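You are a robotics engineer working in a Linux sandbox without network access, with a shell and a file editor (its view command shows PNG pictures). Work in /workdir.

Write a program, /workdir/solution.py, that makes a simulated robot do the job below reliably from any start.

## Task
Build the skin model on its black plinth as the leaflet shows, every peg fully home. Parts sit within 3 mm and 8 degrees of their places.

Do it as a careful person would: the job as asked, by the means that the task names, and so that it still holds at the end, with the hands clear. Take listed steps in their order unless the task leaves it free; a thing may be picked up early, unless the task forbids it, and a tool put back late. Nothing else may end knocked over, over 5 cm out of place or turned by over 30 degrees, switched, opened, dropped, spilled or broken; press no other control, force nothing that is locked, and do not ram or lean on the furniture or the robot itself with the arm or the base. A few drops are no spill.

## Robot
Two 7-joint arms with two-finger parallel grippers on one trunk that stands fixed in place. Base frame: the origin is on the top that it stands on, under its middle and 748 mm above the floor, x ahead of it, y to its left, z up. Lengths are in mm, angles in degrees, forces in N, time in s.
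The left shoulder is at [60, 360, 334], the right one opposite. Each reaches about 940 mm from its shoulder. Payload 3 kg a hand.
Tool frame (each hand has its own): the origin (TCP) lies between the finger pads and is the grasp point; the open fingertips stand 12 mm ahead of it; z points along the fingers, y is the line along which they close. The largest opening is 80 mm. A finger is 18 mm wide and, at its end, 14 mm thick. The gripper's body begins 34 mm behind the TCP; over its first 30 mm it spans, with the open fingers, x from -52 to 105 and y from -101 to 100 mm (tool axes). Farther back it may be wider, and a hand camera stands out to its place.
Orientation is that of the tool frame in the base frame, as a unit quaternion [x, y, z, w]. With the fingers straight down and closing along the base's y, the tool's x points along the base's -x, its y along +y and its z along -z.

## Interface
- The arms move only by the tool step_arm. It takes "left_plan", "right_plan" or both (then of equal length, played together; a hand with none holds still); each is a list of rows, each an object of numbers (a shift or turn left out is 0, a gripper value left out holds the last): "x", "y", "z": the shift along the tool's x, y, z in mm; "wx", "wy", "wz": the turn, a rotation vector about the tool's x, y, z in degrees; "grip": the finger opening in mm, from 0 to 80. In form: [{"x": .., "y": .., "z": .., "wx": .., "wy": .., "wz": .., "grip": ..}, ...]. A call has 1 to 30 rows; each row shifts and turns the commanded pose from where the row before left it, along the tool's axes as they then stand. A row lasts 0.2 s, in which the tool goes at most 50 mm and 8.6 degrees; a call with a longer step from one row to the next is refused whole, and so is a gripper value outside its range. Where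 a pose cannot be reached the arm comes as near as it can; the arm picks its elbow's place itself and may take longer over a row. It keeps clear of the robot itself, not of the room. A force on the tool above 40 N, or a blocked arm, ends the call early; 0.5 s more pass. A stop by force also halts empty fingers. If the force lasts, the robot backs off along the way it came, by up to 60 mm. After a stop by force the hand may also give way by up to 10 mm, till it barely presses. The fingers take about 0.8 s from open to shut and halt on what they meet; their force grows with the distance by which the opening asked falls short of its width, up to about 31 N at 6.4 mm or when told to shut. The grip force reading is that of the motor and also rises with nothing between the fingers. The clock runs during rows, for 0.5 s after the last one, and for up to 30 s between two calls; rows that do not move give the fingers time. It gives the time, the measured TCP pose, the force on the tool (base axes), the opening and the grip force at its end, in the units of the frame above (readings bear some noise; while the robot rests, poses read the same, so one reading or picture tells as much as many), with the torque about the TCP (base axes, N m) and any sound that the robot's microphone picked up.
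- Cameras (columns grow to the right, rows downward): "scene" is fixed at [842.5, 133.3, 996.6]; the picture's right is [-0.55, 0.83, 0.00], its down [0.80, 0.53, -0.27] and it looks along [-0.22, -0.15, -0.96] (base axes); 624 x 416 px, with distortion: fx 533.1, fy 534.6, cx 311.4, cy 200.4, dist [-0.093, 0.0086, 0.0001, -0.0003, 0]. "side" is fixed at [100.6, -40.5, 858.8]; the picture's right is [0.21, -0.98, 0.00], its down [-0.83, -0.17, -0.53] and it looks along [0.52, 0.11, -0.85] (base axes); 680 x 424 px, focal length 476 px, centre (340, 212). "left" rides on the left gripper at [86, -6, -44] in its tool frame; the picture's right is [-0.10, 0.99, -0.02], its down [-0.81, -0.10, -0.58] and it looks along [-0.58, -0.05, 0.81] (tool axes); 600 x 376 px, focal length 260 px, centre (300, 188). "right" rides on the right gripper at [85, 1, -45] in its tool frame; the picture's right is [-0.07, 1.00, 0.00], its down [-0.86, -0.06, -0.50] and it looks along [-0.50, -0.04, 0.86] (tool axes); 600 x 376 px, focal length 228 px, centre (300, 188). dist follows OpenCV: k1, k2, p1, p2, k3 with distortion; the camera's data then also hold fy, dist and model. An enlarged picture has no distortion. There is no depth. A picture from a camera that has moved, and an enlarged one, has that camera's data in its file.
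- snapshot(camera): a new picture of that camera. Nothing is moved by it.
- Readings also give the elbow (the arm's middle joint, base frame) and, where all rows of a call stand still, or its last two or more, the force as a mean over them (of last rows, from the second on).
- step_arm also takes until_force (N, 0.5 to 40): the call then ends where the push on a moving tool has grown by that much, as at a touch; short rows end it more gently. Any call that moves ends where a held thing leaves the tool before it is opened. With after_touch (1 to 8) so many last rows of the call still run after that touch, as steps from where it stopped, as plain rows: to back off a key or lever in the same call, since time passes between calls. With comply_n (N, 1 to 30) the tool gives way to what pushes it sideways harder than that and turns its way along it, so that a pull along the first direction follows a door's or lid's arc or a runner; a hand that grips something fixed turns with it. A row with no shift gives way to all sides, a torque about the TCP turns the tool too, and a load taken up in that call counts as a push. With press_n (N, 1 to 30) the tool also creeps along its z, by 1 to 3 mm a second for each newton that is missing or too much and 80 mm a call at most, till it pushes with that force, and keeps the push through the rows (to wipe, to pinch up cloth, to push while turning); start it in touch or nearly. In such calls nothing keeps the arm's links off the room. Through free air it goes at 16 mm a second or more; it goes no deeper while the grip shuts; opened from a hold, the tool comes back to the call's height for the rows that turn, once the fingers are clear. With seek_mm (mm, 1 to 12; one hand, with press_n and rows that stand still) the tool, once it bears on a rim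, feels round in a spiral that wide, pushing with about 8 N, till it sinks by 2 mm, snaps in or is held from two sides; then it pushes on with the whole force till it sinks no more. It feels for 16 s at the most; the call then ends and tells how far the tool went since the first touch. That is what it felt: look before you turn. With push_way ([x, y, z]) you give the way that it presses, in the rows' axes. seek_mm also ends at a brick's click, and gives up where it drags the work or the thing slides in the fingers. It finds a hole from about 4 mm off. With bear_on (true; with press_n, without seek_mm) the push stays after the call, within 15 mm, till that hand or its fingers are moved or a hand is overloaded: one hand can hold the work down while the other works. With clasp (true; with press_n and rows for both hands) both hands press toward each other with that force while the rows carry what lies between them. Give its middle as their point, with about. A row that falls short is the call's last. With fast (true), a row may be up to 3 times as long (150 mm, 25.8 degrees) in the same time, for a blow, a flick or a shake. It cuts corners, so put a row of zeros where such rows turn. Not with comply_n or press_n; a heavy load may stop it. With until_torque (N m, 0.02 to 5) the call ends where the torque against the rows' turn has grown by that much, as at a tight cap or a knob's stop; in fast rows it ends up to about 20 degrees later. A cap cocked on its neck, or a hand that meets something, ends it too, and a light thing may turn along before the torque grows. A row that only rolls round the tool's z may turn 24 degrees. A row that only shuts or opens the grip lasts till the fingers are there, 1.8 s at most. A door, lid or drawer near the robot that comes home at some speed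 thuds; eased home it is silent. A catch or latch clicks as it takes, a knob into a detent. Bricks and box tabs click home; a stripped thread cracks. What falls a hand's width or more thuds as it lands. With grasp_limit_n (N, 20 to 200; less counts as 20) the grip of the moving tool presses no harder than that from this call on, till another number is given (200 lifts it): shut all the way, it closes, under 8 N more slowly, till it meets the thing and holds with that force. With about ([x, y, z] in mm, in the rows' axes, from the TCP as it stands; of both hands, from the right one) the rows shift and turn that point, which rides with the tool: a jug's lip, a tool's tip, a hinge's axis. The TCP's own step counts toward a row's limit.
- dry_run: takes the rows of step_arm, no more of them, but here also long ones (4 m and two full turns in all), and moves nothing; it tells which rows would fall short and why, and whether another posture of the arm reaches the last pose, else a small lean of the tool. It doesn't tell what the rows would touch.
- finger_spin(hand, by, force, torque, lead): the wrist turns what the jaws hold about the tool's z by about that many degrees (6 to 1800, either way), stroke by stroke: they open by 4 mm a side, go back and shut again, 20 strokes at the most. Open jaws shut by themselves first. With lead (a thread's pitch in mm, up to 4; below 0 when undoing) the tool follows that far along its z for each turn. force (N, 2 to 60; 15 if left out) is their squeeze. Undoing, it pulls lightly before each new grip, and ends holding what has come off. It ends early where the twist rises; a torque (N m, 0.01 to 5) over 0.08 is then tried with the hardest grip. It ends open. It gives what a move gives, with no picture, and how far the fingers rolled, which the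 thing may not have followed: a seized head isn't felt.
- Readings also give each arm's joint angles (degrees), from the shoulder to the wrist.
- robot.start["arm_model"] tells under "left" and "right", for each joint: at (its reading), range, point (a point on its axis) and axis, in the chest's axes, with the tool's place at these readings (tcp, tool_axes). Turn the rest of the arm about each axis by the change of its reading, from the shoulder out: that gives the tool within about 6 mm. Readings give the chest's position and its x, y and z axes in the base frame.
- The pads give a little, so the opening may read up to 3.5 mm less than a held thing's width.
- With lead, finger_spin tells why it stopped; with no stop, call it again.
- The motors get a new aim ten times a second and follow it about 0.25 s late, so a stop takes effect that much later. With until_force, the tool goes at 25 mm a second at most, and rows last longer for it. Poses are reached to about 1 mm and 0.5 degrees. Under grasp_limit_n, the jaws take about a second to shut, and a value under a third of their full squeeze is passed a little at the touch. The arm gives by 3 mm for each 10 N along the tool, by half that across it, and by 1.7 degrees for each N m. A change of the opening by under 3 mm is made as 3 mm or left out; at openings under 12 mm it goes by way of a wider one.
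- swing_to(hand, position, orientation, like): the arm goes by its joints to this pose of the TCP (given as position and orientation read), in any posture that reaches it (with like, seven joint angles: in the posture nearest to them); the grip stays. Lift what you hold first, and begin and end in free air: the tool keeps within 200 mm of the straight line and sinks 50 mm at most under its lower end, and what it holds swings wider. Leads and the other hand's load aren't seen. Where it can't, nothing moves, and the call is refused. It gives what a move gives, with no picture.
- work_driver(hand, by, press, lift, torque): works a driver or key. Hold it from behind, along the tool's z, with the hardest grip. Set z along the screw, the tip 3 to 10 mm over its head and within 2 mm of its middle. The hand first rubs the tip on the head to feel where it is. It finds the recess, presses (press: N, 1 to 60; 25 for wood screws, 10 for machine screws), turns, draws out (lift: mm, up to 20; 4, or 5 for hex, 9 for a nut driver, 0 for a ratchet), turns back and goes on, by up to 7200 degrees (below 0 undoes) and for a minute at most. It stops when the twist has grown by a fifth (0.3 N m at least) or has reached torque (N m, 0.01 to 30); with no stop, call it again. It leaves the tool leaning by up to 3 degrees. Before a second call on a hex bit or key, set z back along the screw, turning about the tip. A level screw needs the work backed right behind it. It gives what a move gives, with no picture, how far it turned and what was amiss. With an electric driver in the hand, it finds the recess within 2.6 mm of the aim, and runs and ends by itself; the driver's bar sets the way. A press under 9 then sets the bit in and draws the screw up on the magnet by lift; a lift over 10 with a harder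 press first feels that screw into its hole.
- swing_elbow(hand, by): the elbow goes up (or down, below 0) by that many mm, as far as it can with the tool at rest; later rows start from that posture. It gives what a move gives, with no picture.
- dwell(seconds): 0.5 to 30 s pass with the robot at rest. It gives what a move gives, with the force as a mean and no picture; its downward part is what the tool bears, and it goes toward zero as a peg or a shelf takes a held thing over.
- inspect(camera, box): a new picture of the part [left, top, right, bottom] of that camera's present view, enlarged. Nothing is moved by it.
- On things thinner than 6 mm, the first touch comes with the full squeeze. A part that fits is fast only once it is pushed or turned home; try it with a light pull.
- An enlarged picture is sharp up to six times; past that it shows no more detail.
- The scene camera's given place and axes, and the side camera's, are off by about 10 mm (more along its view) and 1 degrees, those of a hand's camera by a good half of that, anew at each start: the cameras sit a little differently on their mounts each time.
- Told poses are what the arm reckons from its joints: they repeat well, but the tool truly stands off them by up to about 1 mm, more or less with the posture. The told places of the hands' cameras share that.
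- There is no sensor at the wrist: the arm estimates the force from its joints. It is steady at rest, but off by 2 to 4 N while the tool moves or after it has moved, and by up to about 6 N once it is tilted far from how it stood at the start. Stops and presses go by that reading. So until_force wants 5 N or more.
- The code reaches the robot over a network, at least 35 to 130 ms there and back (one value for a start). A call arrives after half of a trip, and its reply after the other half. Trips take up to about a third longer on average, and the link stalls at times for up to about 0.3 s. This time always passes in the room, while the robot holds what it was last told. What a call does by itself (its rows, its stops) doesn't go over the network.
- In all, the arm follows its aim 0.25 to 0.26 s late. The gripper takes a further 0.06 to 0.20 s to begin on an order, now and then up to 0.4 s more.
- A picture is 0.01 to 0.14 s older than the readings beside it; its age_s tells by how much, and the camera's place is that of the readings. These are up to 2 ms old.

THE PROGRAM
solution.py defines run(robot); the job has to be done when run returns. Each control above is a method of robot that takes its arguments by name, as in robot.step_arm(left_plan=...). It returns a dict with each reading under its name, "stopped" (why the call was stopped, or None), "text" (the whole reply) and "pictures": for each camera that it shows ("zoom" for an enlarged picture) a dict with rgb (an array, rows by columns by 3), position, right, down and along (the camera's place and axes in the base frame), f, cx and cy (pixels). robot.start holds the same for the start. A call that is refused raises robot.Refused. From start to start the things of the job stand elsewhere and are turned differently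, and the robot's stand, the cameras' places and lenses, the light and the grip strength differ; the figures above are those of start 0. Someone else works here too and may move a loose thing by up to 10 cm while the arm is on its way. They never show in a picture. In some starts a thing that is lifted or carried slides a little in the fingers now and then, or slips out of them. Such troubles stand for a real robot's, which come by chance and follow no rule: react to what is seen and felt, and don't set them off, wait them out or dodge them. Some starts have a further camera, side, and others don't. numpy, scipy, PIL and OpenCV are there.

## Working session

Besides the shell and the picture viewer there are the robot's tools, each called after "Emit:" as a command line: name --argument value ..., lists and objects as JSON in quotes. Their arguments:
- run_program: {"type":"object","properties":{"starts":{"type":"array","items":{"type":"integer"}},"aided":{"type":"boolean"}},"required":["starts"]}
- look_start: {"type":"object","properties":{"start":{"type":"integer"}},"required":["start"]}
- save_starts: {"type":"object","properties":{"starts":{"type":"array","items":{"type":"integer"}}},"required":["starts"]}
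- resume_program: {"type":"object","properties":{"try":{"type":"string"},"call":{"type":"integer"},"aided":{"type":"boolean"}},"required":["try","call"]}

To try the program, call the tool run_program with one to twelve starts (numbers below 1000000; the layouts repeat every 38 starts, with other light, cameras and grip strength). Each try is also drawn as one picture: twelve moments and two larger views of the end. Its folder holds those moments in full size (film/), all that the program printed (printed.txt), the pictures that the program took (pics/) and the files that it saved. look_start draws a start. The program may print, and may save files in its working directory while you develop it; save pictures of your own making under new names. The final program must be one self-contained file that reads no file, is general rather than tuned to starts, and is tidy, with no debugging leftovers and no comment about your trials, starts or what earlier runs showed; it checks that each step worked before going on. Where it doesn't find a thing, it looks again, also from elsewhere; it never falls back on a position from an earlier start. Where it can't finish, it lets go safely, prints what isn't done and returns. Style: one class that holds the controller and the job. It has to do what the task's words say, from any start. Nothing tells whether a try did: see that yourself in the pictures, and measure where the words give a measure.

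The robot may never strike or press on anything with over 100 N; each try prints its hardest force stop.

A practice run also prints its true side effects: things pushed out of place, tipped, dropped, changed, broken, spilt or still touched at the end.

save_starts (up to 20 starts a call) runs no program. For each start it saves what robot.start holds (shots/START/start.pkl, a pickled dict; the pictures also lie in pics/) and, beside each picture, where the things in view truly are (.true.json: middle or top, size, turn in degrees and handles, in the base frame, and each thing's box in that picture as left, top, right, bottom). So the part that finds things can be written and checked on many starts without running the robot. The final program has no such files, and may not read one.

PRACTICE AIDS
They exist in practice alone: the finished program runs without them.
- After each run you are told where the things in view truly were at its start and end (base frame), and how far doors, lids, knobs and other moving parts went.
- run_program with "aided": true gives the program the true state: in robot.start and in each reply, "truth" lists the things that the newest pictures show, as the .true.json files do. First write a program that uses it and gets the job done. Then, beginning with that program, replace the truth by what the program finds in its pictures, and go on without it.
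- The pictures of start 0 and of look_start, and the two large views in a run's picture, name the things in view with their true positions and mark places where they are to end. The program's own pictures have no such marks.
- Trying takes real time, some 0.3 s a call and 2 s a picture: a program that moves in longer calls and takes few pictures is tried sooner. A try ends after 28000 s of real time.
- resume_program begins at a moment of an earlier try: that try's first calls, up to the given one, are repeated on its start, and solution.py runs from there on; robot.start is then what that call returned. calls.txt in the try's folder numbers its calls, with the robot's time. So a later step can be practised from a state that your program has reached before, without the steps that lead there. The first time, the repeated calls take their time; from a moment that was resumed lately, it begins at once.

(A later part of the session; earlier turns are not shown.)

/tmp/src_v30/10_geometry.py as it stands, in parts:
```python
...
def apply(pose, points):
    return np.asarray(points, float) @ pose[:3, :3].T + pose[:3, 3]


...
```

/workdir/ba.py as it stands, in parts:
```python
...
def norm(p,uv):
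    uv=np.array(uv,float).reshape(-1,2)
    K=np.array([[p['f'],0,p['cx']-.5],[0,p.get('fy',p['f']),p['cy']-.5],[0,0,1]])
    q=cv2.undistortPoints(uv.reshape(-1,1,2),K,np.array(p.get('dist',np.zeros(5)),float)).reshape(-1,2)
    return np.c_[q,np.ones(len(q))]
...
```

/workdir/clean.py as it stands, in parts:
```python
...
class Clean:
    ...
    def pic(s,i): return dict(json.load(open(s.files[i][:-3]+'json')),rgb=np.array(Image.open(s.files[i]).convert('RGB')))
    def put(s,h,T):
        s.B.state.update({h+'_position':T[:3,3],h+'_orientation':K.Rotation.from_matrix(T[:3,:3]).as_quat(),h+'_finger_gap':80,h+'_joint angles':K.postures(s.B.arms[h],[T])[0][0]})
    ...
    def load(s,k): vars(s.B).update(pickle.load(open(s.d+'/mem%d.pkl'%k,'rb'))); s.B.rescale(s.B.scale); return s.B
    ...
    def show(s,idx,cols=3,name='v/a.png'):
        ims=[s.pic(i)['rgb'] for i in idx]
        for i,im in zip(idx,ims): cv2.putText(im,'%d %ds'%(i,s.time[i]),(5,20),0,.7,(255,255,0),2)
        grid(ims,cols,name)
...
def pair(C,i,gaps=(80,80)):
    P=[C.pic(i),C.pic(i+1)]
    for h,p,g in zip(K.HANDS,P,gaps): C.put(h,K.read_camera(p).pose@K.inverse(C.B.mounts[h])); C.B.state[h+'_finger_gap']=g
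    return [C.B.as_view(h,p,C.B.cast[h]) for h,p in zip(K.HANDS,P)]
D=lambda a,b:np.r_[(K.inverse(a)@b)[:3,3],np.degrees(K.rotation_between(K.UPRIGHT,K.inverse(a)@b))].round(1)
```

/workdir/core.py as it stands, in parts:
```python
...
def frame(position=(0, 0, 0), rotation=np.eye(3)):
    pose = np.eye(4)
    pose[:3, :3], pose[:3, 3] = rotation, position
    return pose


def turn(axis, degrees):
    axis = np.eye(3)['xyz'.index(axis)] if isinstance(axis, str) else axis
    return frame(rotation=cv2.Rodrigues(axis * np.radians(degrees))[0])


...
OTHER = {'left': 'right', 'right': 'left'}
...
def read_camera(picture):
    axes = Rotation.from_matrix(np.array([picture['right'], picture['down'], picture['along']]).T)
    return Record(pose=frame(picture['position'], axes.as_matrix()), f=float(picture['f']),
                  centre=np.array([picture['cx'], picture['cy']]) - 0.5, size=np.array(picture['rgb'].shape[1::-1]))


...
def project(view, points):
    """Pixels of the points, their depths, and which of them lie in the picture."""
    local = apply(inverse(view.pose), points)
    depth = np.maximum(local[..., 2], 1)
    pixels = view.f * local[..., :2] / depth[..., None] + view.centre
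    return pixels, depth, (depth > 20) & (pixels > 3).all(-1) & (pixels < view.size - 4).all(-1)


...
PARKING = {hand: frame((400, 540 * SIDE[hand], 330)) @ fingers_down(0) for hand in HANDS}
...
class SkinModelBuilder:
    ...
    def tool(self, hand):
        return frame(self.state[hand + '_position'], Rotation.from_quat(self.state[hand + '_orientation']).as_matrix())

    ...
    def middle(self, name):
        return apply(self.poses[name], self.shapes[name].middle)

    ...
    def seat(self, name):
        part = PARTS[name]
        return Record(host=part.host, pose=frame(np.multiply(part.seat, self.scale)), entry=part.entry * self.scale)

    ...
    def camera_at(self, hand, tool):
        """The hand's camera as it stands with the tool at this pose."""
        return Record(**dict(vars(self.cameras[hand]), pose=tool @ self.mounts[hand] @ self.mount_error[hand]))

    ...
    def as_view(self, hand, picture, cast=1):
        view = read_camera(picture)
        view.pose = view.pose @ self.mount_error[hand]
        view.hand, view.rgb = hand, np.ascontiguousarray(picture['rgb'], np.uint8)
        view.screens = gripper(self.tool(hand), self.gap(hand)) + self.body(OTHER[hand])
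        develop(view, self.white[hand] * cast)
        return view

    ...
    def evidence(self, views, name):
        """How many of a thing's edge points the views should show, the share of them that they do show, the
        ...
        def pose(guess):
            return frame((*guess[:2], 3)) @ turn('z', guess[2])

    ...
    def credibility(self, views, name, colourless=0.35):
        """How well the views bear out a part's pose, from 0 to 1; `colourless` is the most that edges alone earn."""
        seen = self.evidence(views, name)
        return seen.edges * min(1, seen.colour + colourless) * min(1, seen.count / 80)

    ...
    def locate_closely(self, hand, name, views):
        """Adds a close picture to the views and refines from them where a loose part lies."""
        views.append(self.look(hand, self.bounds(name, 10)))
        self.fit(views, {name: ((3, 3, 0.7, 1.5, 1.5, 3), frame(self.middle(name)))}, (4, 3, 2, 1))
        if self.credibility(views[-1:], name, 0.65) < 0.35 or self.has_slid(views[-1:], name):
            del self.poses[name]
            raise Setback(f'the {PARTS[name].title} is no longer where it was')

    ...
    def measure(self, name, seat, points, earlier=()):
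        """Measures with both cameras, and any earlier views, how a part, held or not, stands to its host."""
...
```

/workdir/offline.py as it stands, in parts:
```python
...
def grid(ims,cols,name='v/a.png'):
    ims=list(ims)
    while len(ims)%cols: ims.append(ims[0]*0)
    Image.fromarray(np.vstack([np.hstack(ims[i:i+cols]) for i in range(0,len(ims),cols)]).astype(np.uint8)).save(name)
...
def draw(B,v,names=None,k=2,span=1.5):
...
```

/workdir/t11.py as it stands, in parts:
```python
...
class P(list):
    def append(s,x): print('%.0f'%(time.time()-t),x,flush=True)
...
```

View /workdir/v/a.png

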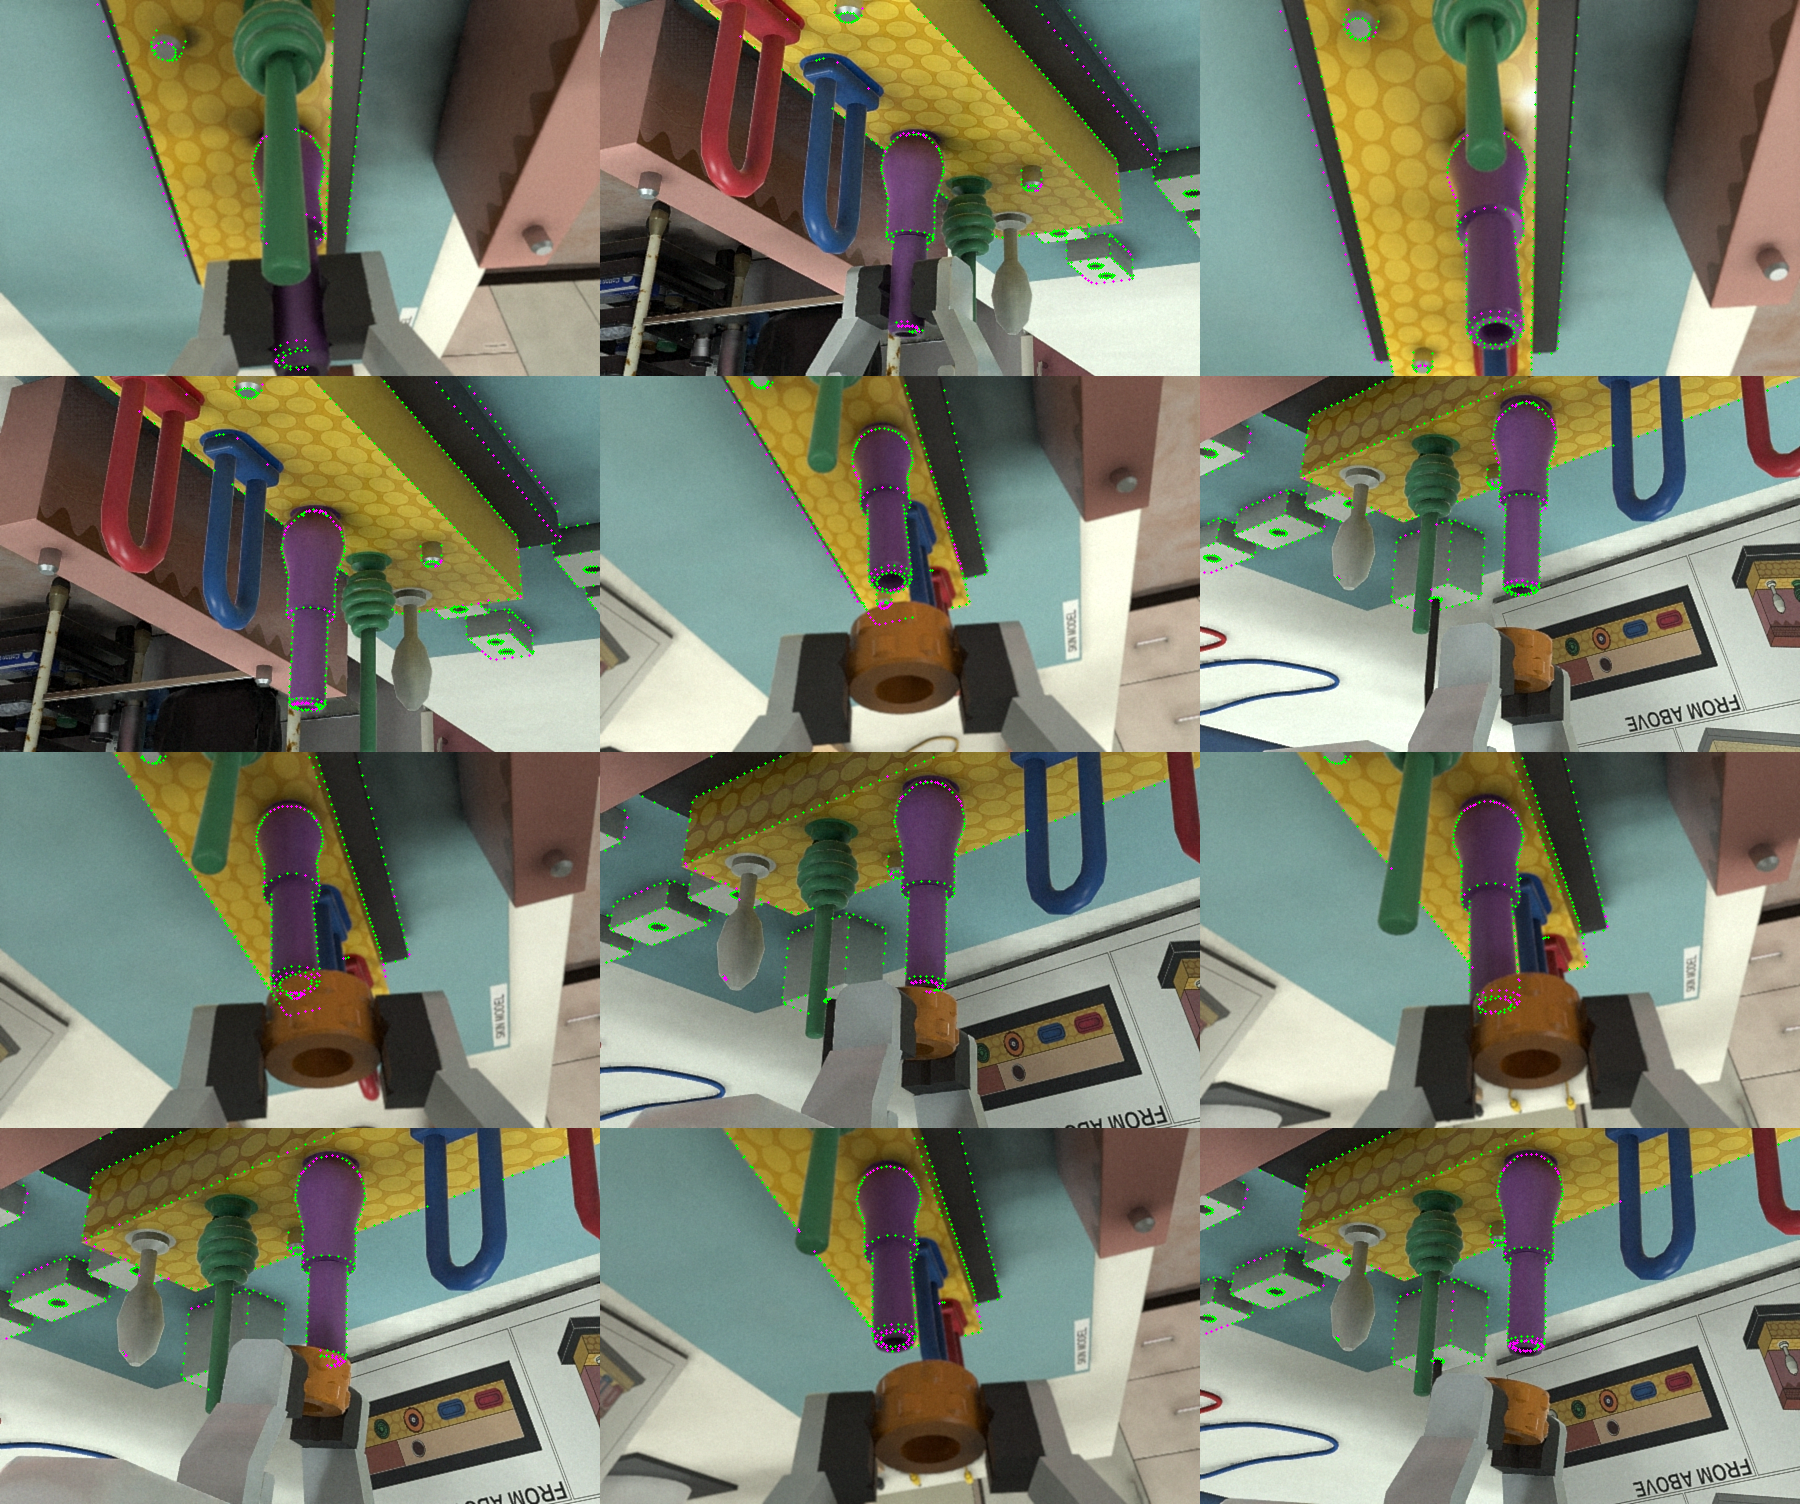

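```bash
cd /workdir && cat >> clean.py <<'E'
def single(C,i,h,gap=80):
    p=C.pic(i); C.put(h,K.read_camera(p).pose@K.inverse(C.B.mounts[h])); C.put(K.OTHER[h],K.PARKING[K.OTHER[h]]); C.B.state[h+'_finger_gap']=gap
    return C.B.as_view(h,p,C.B.cast[h])
E
cat > a.py <<'E'
from clean import *
C=Clean('030_start3003'); B=C.load(2)
for n in ('fat','vein','artery','nerve','sweat','follicle'):
    st=B.seat(n); B.poses[n]=B.poses[st.host]@st.pose
def meas(i,name,gaps):
    V=pair(C,i,gaps); it=iter(V); B.look=lambda *a: next(it); seat=B.seat(name)
    if B.load: B.poses[name]=B.tool(B.load.hand)@B.load.pose
    try: B.measure(name,seat,None)
    except K.Setback as e: print(e)
    o=K.inverse(B.poses[seat.host]@seat.pose)@B.poses[name]
    print(i,name,'seat',o[:3,3],np.degrees(o[:2,2]),'load',B.load.pose[:3,3],np.degrees(B.load.pose[:2,2]),'%.2f'%B.credibility(V,name,.65),'foll',D(B.poses['fat']@B.seat('follicle').pose,B.poses['follicle']),'tool tilt',np.degrees(B.tool('left')[2,:2]))
    return [draw(B,v,['fat','follicle',name,'plinth','holders'],1) for v in V]
P=pickle.load(open(C.d+'/mem1.pkl','rb'))['poses']['oil']
if P[2,2]<0: P=P@K.frame((0,0,14*B.scale))@K.turn('x',180)
B.poses['oil']=P; print('tilt',np.degrees(P[:2,2]),B.middle('oil'))
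views=[]; ims=[]
for i,g in((452,80),(457,41)):
    v=single(C,i,'left',g); B.look=lambda *a:v; B.locate_closely('left','oil',views); print('tilt',np.degrees(B.poses['oil'][:2,2]),B.middle('oil'),B.credibility([v],'oil')); ims.append(draw(B,v,['oil'],1))
v=single(C,461,'left',41); ims.append(draw(B,v,['oil'],1)); print('tool',B.tool('left').round(2))
B.load=K.Record(name='oil',hand='left',pose=K.inverse(B.tool('left'))@B.poses['oil']); print(B.load.pose.round(2))
for i in (468,471,477,480,487): ims+=meas(i,'oil',(24,80))
grid(ims[:9],3)
E
time python3 a.py
```

```text
tilt [ 4.79 -0.82] [441.78 371.01   9.54]
tilt [ 3.64 -0.32] [441.89 371.27   9.66] 0.6220759857027065
tilt [1.42 0.13] [442.02 371.12   8.76] 0.6467200200549875
tool [[ -0.73   0.69  -0.03 442.28]
 [  0.69   0.73   0.   370.37]
 [  0.02  -0.02  -1.    16.39]
 [  0.     0.     0.     1.  ]]
[[-0.52  0.85  0.01  0.46]
 [ 0.85  0.52  0.    0.51]
 [-0.    0.01 -1.   14.64]
 [ 0.    0.    0.    1.  ]]
468 oil seat [ 1.5  -1.91 47.46] [2.25 0.92] load [-0.29  1.63 14.88] [ 1.41 -0.5 ] 0.83 foll [-0.  -0.4 -0.2 -0.1 -0.2  0. ] tool tilt [-0.28  0.67]
471 oil seat [-0.6  -5.43 36.44] [2.24 1.13] load [-0.76  1.74 14.98] [ 1.59 -0.66] 0.86 foll [ 0.  -0.6 -0.5 -0.3 -0.4  0. ] tool tilt [0.2  0.81]
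477 oil seat [-0.4  -7.79 31.56] [ 9.45 -0.33] load [-0.27  1.42 15.11] [ 0.94 -0.73] 0.82 foll [ 0.  -0.6 -0.6 -0.6 -0.3 -0. ] tool tilt [-7.83  1.5 ]
480 oil seat [-0.32 -7.56 46.24] [ 9.2  -0.13] load [ 0.05  1.48 14.91] [ 1.09 -0.94] 0.82 foll [-0.2 -0.7 -0.9 -0.6  0.2 -0. ] tool tilt [-7.83  1.5 ]
487 oil seat [ 2.03 -7.4  37.76] [-2.26  2.15] load [ 0.56  1.71 14.74] [ 0.93 -0.52] 0.86 foll [-0.1 -0.5 -0.7 -0.5 -0.5  0. ] tool tilt [4.31 0.96]
real	0m3.190s
user	0m4.406s
sys	0m0.060s
```

View /workdir/v/a.png

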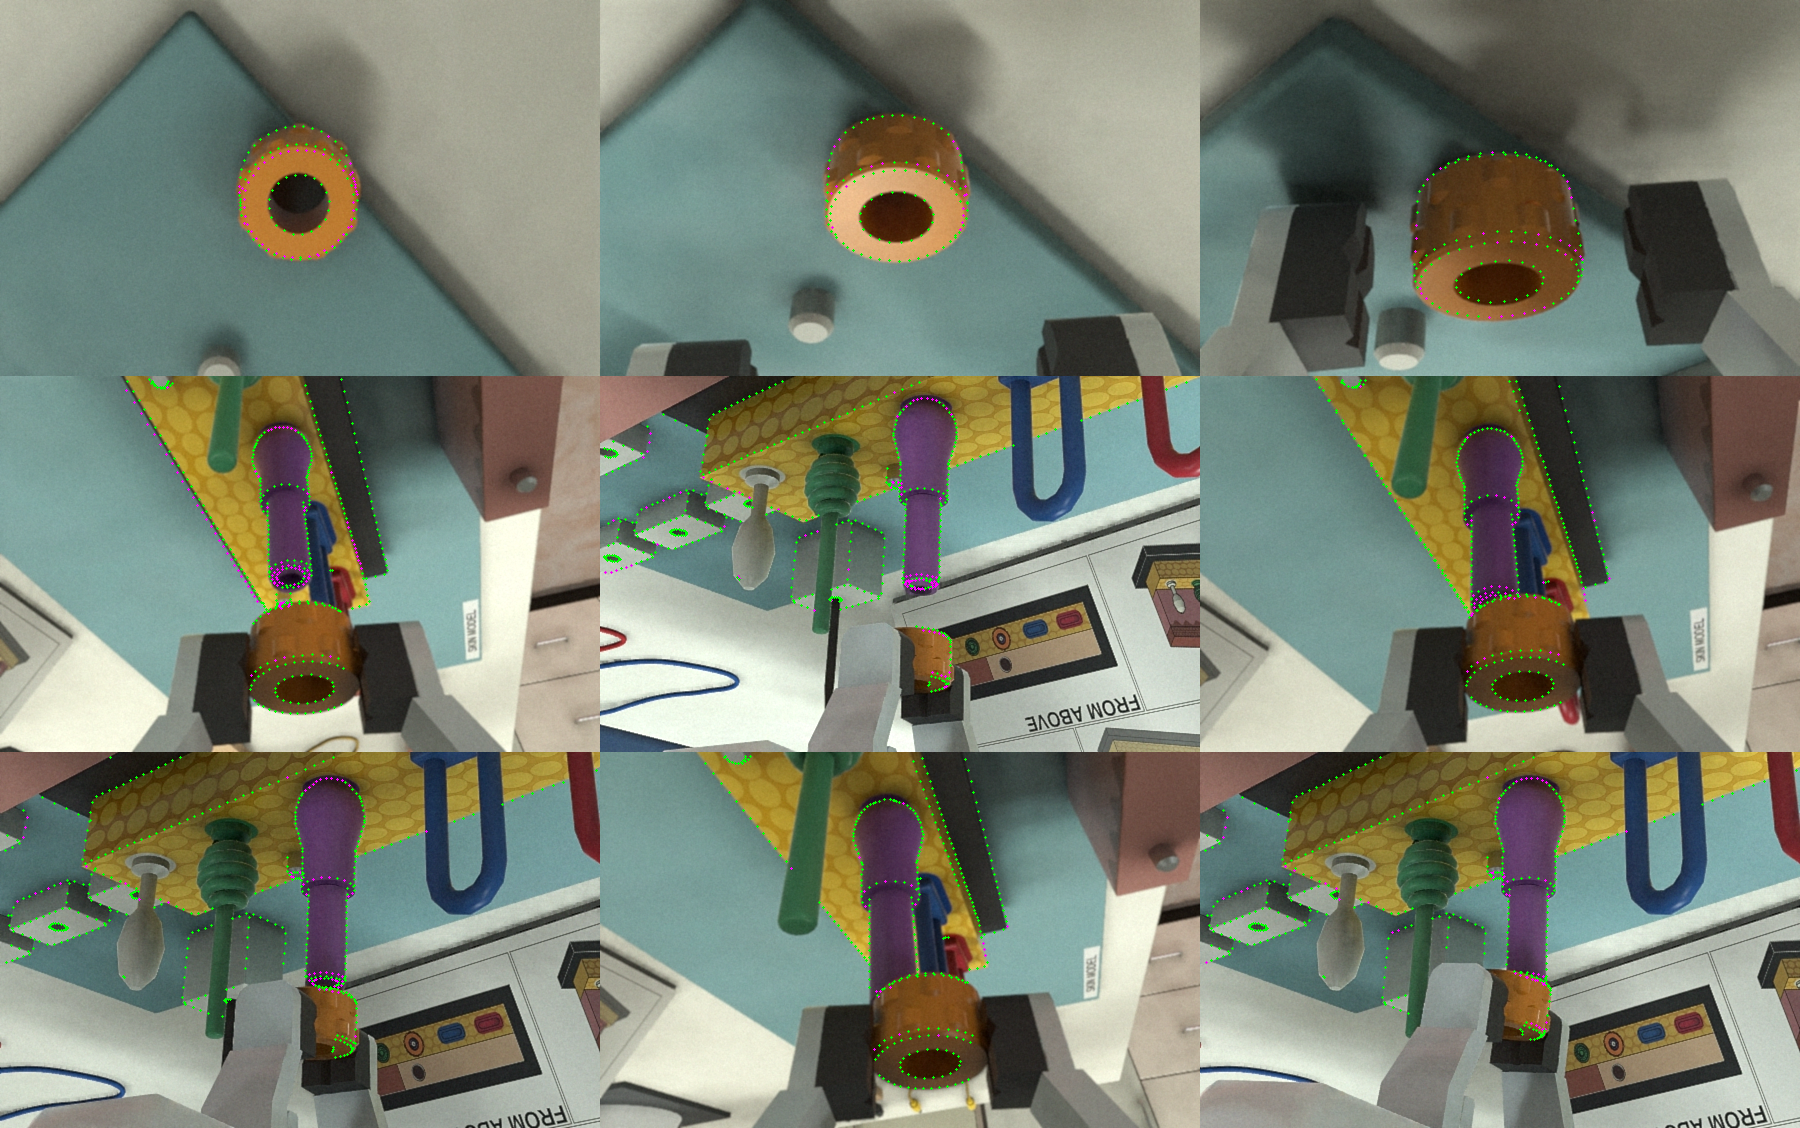

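```bash
cd /workdir && grep -n "FINGER\|def gripper" -A1 src/20_arm.py | head -40; cat > a.py <<'E'
from clean import *
C=Clean('030_start3003')
def meas(i,name,gaps):
    V=pair(C,i,gaps); it=iter(V); B.look=lambda *a: next(it); seat=B.seat(name)
    if B.load: B.poses[name]=B.tool(B.load.hand)@B.load.pose
    try: B.measure(name,seat,None)
    except K.Setback as e: print(e)
    o=K.inverse(B.poses[seat.host]@seat.pose)@B.poses[name]
    print(i,'seat',o[:3,3].round(1),'load',B.load.pose[:3,3].round(1),np.degrees(B.load.pose[:2,2]).round(1),'%.2f'%B.credibility(V,name,.65),end=' | ')
    return [draw(B,v,['fat','follicle',name,'plinth','holders'],1) for v in V]
for seed,gap in enumerate((21,22,23,24,25,26,22,23,24,25)):
    B=C.load(1); B.rng=np.random.default_rng(seed); B.load=None
    for n in ('horny','epidermis'): del B.poses[n]
    for n in ('fat','vein','artery','nerve','sweat','follicle'):
        st=B.seat(n); B.poses[n]=B.poses[st.host]@st.pose
    P=B.poses['oil']
    if P[2,2]<0: P=P@K.frame((0,0,14*B.scale))@K.turn('x',180)
    B.poses['oil']=P@K.turn('z',15*seed); views=[]
    for i,g in((452,80),(457,41)):
        v=single(C,i,'left',g); B.look=lambda *a:v; B.locate_closely('left','oil',views)
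    v=single(C,461,'left',41)
    B.load=K.Record(name='oil',hand='left',pose=K.inverse(B.tool('left'))@B.poses['oil'])
    for i in (468,471): meas(i,'oil',(gap,80))
    print()
E
time python3 a.py
```

```text
17:FINGER = solid([np.vstack([box((-9, 9), (0, 14.5), (-7, 9)), box((-6.5, 6.5), (0, 14.5), (12,))]),
18-                np.vstack([box((-9, 9), (7, 15.5), (-4,)), box((-10.5, 10.5), (11, 26.5), (-21, -34))])], 6)
--
25:def gripper(tool, gap):
26-    """The gripper as (shape, pose) pairs."""
27:    return [(PALM, tool)] + [(FINGER, tool @ turn('z', a) @ frame((0, gap / 2, 0))) for a in (0, 180)]
28-
468 seat [ 1.3 -2.  47.1] load [ 1.5  3.  14.9] [ 1.3 -1.2] 0.78 | 471 seat [ 0.1 -5.7 35.9] load [ 1.1  3.  14.8] [ 1.5 -0.3] 0.79 | 
468 seat [ 1.2 -2.  47.1] load [ 1.3  3.  15. ] [ 1.4 -1.1] 0.79 | 471 seat [-0.6 -5.6 35.6] load [ 1.   3.1 15. ] [ 1.7 -1.2] 0.79 | 
468 seat [ 0.7  0.8 47.2] load [-0.2  0.5 14.8] [3.3 0.7] 0.57 | 471 seat [ 0.8 -5.7 36.6] load [-0.   2.9 14.1] [1.4 0.1] 0.81 | 
468 seat [ 1.3 -1.9 47.1] load [ 1.4  3.  14.9] [ 1.4 -0.4] 0.80 | 471 seat [-0.4 -5.6 35.6] load [ 1.1  3.2 14.9] [ 1.5 -0.9] 0.77 | 
468 seat [ 0.5  0.9 47.2] load [-0.1  0.4 14.8] [2.9 0.1] 0.51 | 471 seat [-0.4 -5.7 35.7] load [ 1.1  3.2 14.9] [ 1.6 -1.1] 0.82 | 
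468 seat [ 1.4 -1.9 47.1] load [ 1.5  2.9 14.9] [ 1.3 -0.6] 0.81 | 471 seat [-0.4 -5.6 35.6] load [ 1.1  3.1 14.9] [ 1.6 -0.8] 0.79 | 
468 seat [ 2.8  3.1 46.5] load [ 1.6 -2.3 15.4] [ 0.2 -0.1] 0.52 | 471 seat [ 1.6  0.3 34.6] load [ 1.4 -3.1 15.8] [ 2.4 -0.8] 0.56 | 
468 seat [ 1.1 -2.1 47.1] load [ 1.3  3.1 15. ] [ 1.4 -1.6] 0.78 | 471 seat [-0.5 -5.7 35.6] load [ 1.1  3.2 14.9] [ 1.6 -1.5] 0.81 | 
468 seat [ 0.7  1.3 47.3] load [-0.3  0.  14.7] [3.7 1. ] 0.55 | 471 seat [ 0.7 -5.6 36.5] load [-0.4  2.8 14.1] [ 1.6 -0.1] 0.80 | 
468 seat [ 1.3 -2.  47.1] load [ 1.4  3.  14.9] [ 1.4 -0.7] 0.80 | 471 seat [ 0.1 -5.9 35.9] load [ 1.   3.2 14.8] [ 1.5 -1.1] 0.79 | 
real	0m8.608s
user	0m13.146s
sys	0m0.104s
```

```bash
cd /workdir && cat t2.py; cat > a.py <<'E'
from clean import *
C=Clean('030_start3003'); B=C.load(2)
for i in (568,605,618,664,701,714,760,768,780,792,895,932,945):
  for h in K.HANDS:
    v=single(C,i,h); T=B.tool(h)
    if np.linalg.norm(T[:2,3]-B.middle('oil')[:2])<25 and h=='left':
        print(i,h,T[:3,3].round(),'z',T[:3,2].round(2),'x',T[:3,0].round(2),'px',K.project(B.camera_at(h,T),B.middle('oil'))[0].round(),B.evidence([v],'oil').count)
C.show([701,714,760,765,768,777,780,784,792,800,801,807,808,824,825,845,846,895,932,945],4)
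E
python3 a.py;  sed -n 615,632p runs/030_start3003/calls.txt | awk '{printf "%s:%s:%s ", $1,$2,$4}'
```

```text
from offline import *
import sys
def rig(B,out):
    def tr(p):
        B.poses[p.name]=B.poses[p.seat.host]@p.seat.pose
        aside=p.seat.host in('table','holders')
        if aside or getattr(p,"cost",9)>5.9: out.append(pdesc(p)+('->%s'%B.middle(p.name)[:2].round() if aside else ''))
    def dr(p):
        sh=(p.end-p.start.tool)[:3,3]; L=round(np.linalg.norm(sh)-3)
        line,m=min(((l,m) for l,m in B.shoves(p.name) if l[:3,0]@K.unit(sh)>.9999 and L in m),key=lambda o:abs((p.start.tool-o[0])[:3,3]@o[0][:3,1]))
        out.append('PUSH %s %s %s off%.0f z%.0f'%(p.name,p.start.hand[0],sh[:2].round(),np.linalg.norm(line[:3,3]-B.middle(p.name)),K.height_range(K.gripper(p.start.tool,0))[0]-K.height_range(B.thing(p.name))[0]))
        for n in (p.name,*p.in_way): B.poses[n]=m[L]@B.poses[n]
        if p.in_way: out.append('ALONG %s'%p.in_way)
    B.transfer=tr; B.push=dr; B.survey=lambda:0
def sim(B,tag=''):
    t=time.time(); out=[]; rig(B,out)
    try: B.assemble()
    except K.Setback as e: out.append('FAIL '+str(e))
    print(tag,'%.0fs'%(time.time()-t),'; '.join(out),flush=True)
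if __name__=='__main__':
    for s in sys.argv[1:]:
        if ':' in s:
            d,i=s.split(':'); R=Run(d); m=[m for m in R.marks if m[1]<=int(i)][-1]; sim(R.at(m[1],m[2]),s)
        else: sim(world(int(s)),s)
568 left [433. 375. 257.] z [ 0.33 -0.31 -0.89] x [-0.65  0.61 -0.45] px [281. -41.] 0
605 left [433. 378. 256.] z [ 0.49 -0.48 -0.72] x [ 0.51 -0.51  0.69] px [296. 240.] 82
618 left [434. 377.  17.] z [ 0.5  -0.45 -0.74] x [ 0.55 -0.5   0.67] px [303. 310.] 124
664 left [433. 376. 256.] z [ 0.3  -0.29 -0.91] x [-0.66  0.63 -0.42] px [282. -28.] 0
701 left [433. 378. 256.] z [ 0.5  -0.47 -0.73] x [ 0.52 -0.51  0.68] px [297. 239.] 82
714 left [433. 377.  18.] z [ 0.49 -0.45 -0.75] x [ 0.55 -0.51  0.66] px [302. 307.] 124
760 left [444. 364. 256.] z [-0.23  0.22 -0.95] x [-0.69  0.66  0.31] px [291. 152.] 112
768 left [444. 364.  16.] z [-0.22  0.2  -0.95] x [-0.7   0.65  0.3 ] px [305. 312.] 96
615:962.4:step_arm 616:963.1:step_arm 617:965.4:step_arm 618:965.5:inspect 619:966.5:step_arm 620:967.7:dry_run 621:968.8:step_arm 622:969.8:step_arm 623:971.1:step_arm 624:973.7:step_arm 625:974.7:step_arm 626:976.9:step_arm 627:980.0:swing_to 628:981.2:step_arm 629:983.0:swing_to 630:983.1:snapshot 631:985.3:swing_to 632:985.4:snapshot 
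```

View /workdir/v/a.png

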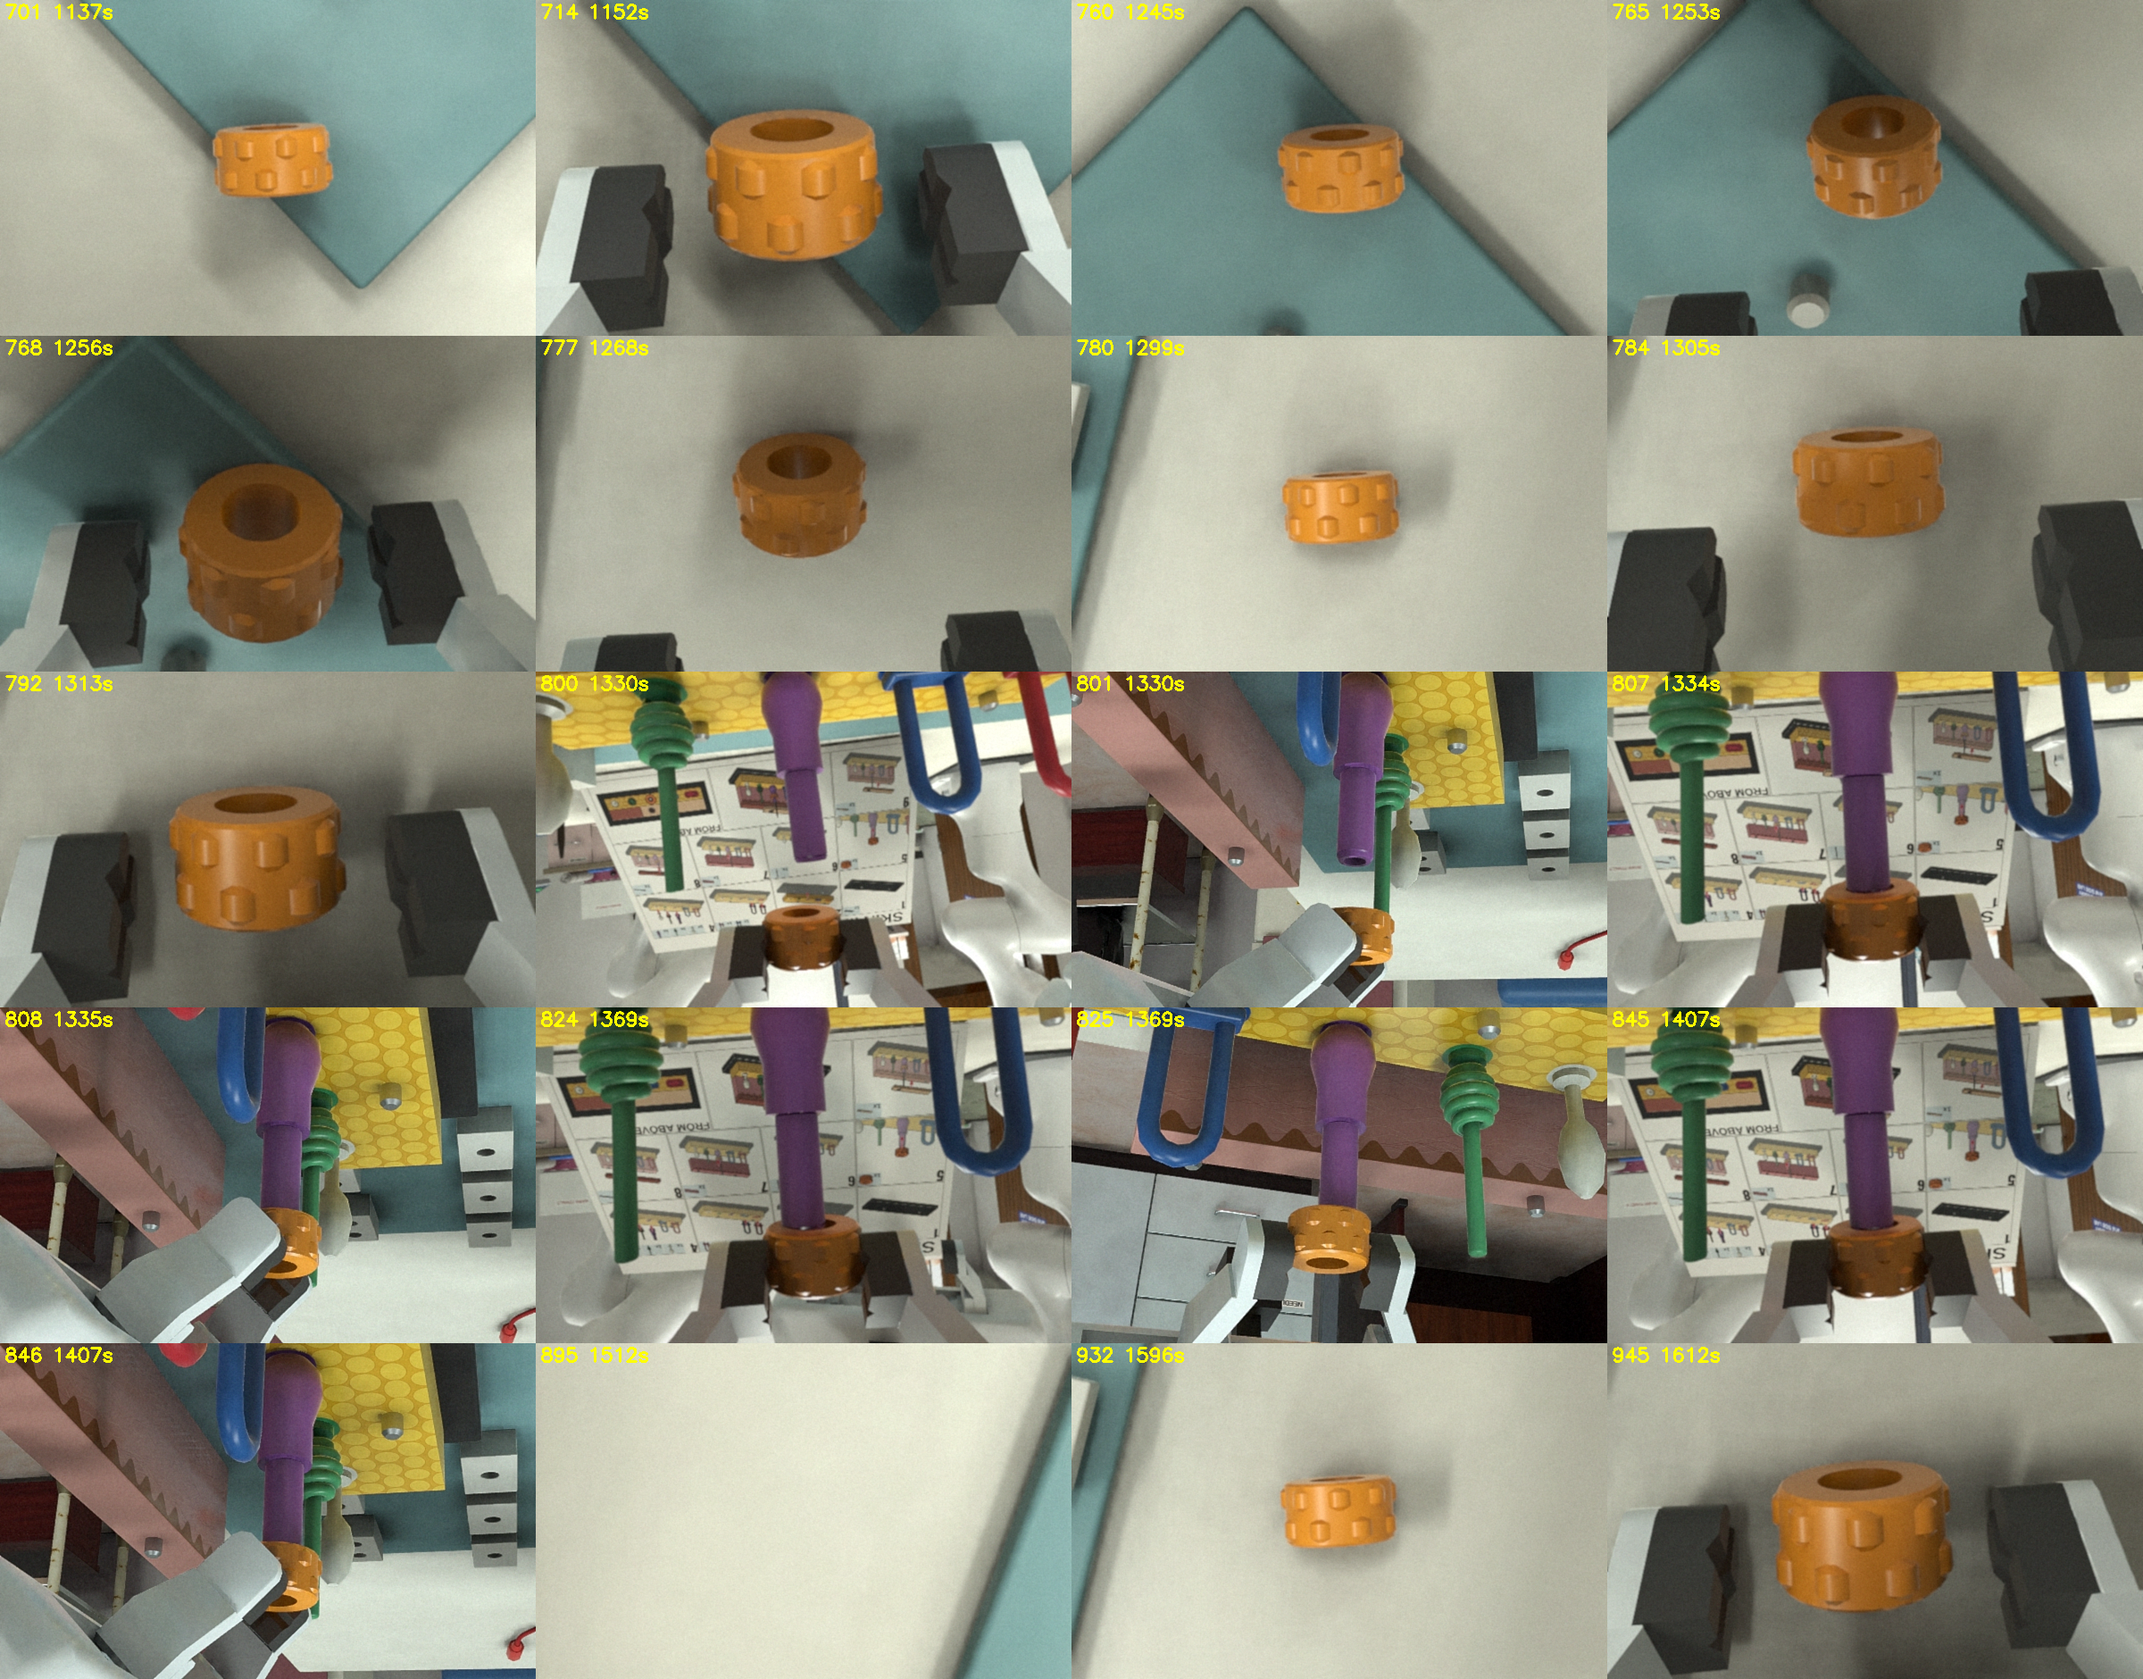

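```bash
cd /workdir && grep -n "'oil'\|'follicle'" -A2 src/10_geometry.py; cat > a.py <<'E'
from clean import *
C=Clean('030_start3003')
def meas(i,name,gaps):
    V=pair(C,i,gaps); it=iter(V); B.look=lambda *a: next(it); seat=B.seat(name); P0=[v.pose for v in V]
    if B.load: B.poses[name]=B.tool(B.load.hand)@B.load.pose
    try: B.measure(name,seat,None)
    except K.Setback as e: print(e)
    o=K.inverse(B.poses[seat.host]@seat.pose)@B.poses[name]; m=B.middle(name)
    print(i,'seat',o[:3,3].round(1),np.degrees(o[:2,2]).round(1),'load',B.load.pose[:3,3].round(1),np.degrees(np.arcsin(B.load.pose[:2,2])).round(1),'%.2f'%B.credibility(V,name,.65),'foll',D(B.poses['fat']@B.seat('follicle').pose,B.poses['follicle'])[:5],*[(K.apply(v.pose@K.inverse(p),m)-m).round(1) for v,p in zip(V,P0)])
    return [draw(B,v,['fat','follicle',name,'plinth','holders'],2)[250:,350:850] for v in V]
B=C.load(3); 
v=single(C,618,'left',41); P=B.poses['oil']
if (K.inverse(B.tool('left'))@P)[2,2]>0: P=P@K.frame((0,0,14*B.scale))@K.turn('x',180)
L=K.inverse(B.tool('left'))@P; print(L[:3,3]); ims=[]
for seq in ((800,803,807,810,817,824,827,834,845),(952,955,964,967,974)):
  B.load=K.Record(name='oil',hand='left',pose=L)
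  for i in seq:
    r=meas(i,'oil',(24,80)); ims+=r*(i in(803,807,824,845,955,964))
grid(ims,4)
print([(i,round(C.time[i])) for i in C.files if 974<i<1010])
E
time python3 a.py
```

```text
230:    'follicle': solid([peg(), lathe((12, 6), (17, 10), (20, 10.9), (24, 11.4), (35, 8.4)), lathe((34, 8.4), (48, 8.3)),
231-                       lathe((47, 6), (77, 6), (78, 5.2))], 2, [(0, 0, 78, 3.9)]),
232:    'oil': solid([lathe((0, 11.7), (1, 12.5), (13, 12.5), (14, 11.7))], 2, [(0, 0, 14, 6.4)]),
233-    'hair': solid([lathe((0, 1.5), (1.5, 2.5), (80, 2.5), (95, 1.2))], 2),
234-}
[ 9.57  1.22 11.33]
800 seat [ 5.3 -1.6 48.2] [ 4.4 -0.5] load [ 6.5  1.1 15.4] [-45.6  -0.7] 0.71 foll [-0.3 -0.2 -0.1 -0.1  0.1] [-0.8  0.  -0.4] [ 0.1  0.5 -0.5]
803 seat [ 2.4  0.2 36.7] [ 2.4 -0.8] load [ 6.4  0.9 15.4] [-45.6  -0.4] 0.67 foll [-0.2 -0.1 -0.3  0.1 -0. ] [-0.6  0.1 -0.4] [-0.1  0.4 -0.3]
807 seat [-0.5 -0.4 30. ] [-0.3  0.2] load [ 6.5  0.7 15.5] [-45.5  -0.1] 0.76 foll [-0.3  0.1 -0.1  0.4  0.5] [-0.9  0.3 -0.4] [-0.1  0.8 -0.6]
810 seat [ 0.1 -0.6 44.3] [-0.   0.2] load [ 6.6  0.9 15.3] [-45.9   0. ] 0.73 foll [-0.3  0.1 -0.2  0.1  0.1] [-0.5  0.1 -0.3] [-0.1  0.9 -0.7]
817 seat [-0.1  1.  36. ] [-0.   0.1] load [ 6.2  0.8 15.7] [-46.   0.] 0.75 foll [-0.2  0.2 -0.2  0.4  0.1] [-0.9  0.3 -0.4] [-0.2  0.5 -0.4]
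824 seat [-2.4 -0.  30.5] [ 0.5 -0.6] load [ 6.4  0.6 15.5] [-45.6   0.2] 0.79 foll [-0.2  0.2 -0.4  0.4 -0. ] [-0.7  0.2 -0.4] [-0.2  0.5 -0.4]
827 seat [-2.6  0.9 44.2] [ 0.6 -1. ] load [ 6.2  0.8 15.8] [-45.3   0.1] 0.73 foll [-0.3  0.2 -0.3  0.3 -0. ] [-0.7  0.1 -0.6] [-0.2  0.5 -0.5]
834 seat [-0.2  0.1 35.4] [-0.5  0.5] load [ 6.4  0.7 15.5] [-45.4   0.9] 0.73 foll [-0.4  0.2 -0.3  0.4 -0.1] [-0.5  0.1 -0.5] [-0.2  0.5 -0.4]
845 seat [-1.1 -0.8 30.3] [-0.7 -0.6] load [ 6.   0.8 15.3] [-44.9   1. ] 0.77 foll [-0.3  0.2 -0.4  0.1 -0.1] [-0.9  0.2 -0.3] [-0.4  0.4 -0.5]
952 seat [ 0.1 -2.7 49.1] [-0.9  2.1] load [ 8.1  1.5 12.7] [-42.7  -1.1] 0.72 foll [-0.4 -0.1 -0.4  0.   0.2] [ 0.2  0.5 -0.4] [-0.4  0.1  0.3]
955 seat [ 0.1 -0.4 36.4] [-1.4  0.3] load [ 7.8  1.3 12.6] [-42.4  -1.1] 0.75 foll [-0.5 -0.3 -0.6 -0.1  0.2] [ 0.2  0.2 -0.1] [-0.4  0.2  0.3]
964 seat [-1.3  0.2 30.5] [-1.2 -2.4] load [ 8.7  1.5 12.7] [-45.3  -0.9] 0.79 foll [-0.6 -0.2 -0.4 -0.1  0.4] [-0.1  0.4 -0.1] [-0.4  0.1  0. ]
967 seat [-0.5  0.3 43.3] [-0.5  0.5] load [ 7.8  1.3 12.9] [-42.2  -0.7] 0.75 foll [-0.7 -0.3 -0.5 -0.1  0.3] [ 0.3  0.2 -0.3] [-0.4  0.1  0.2]
974 seat [-0.4  0.6 35.1] [-1.2 -3.7] load [ 9.8  1.5 12. ] [-45.9  -0.5] 0.79 foll [-0.7 -0.3 -0.3 -0.7  0.3] [ 0.1  0.3 -0.1] [-0.3  0.7  0.1]
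[(975, 1644), (984, 1655), (985, 1655), (988, 1658), (989, 1658), (994, 1669), (995, 1669), (999, 1673), (1007, 1681)]
real	0m6.689s
user	0m8.829s
sys	0m0.096s
```

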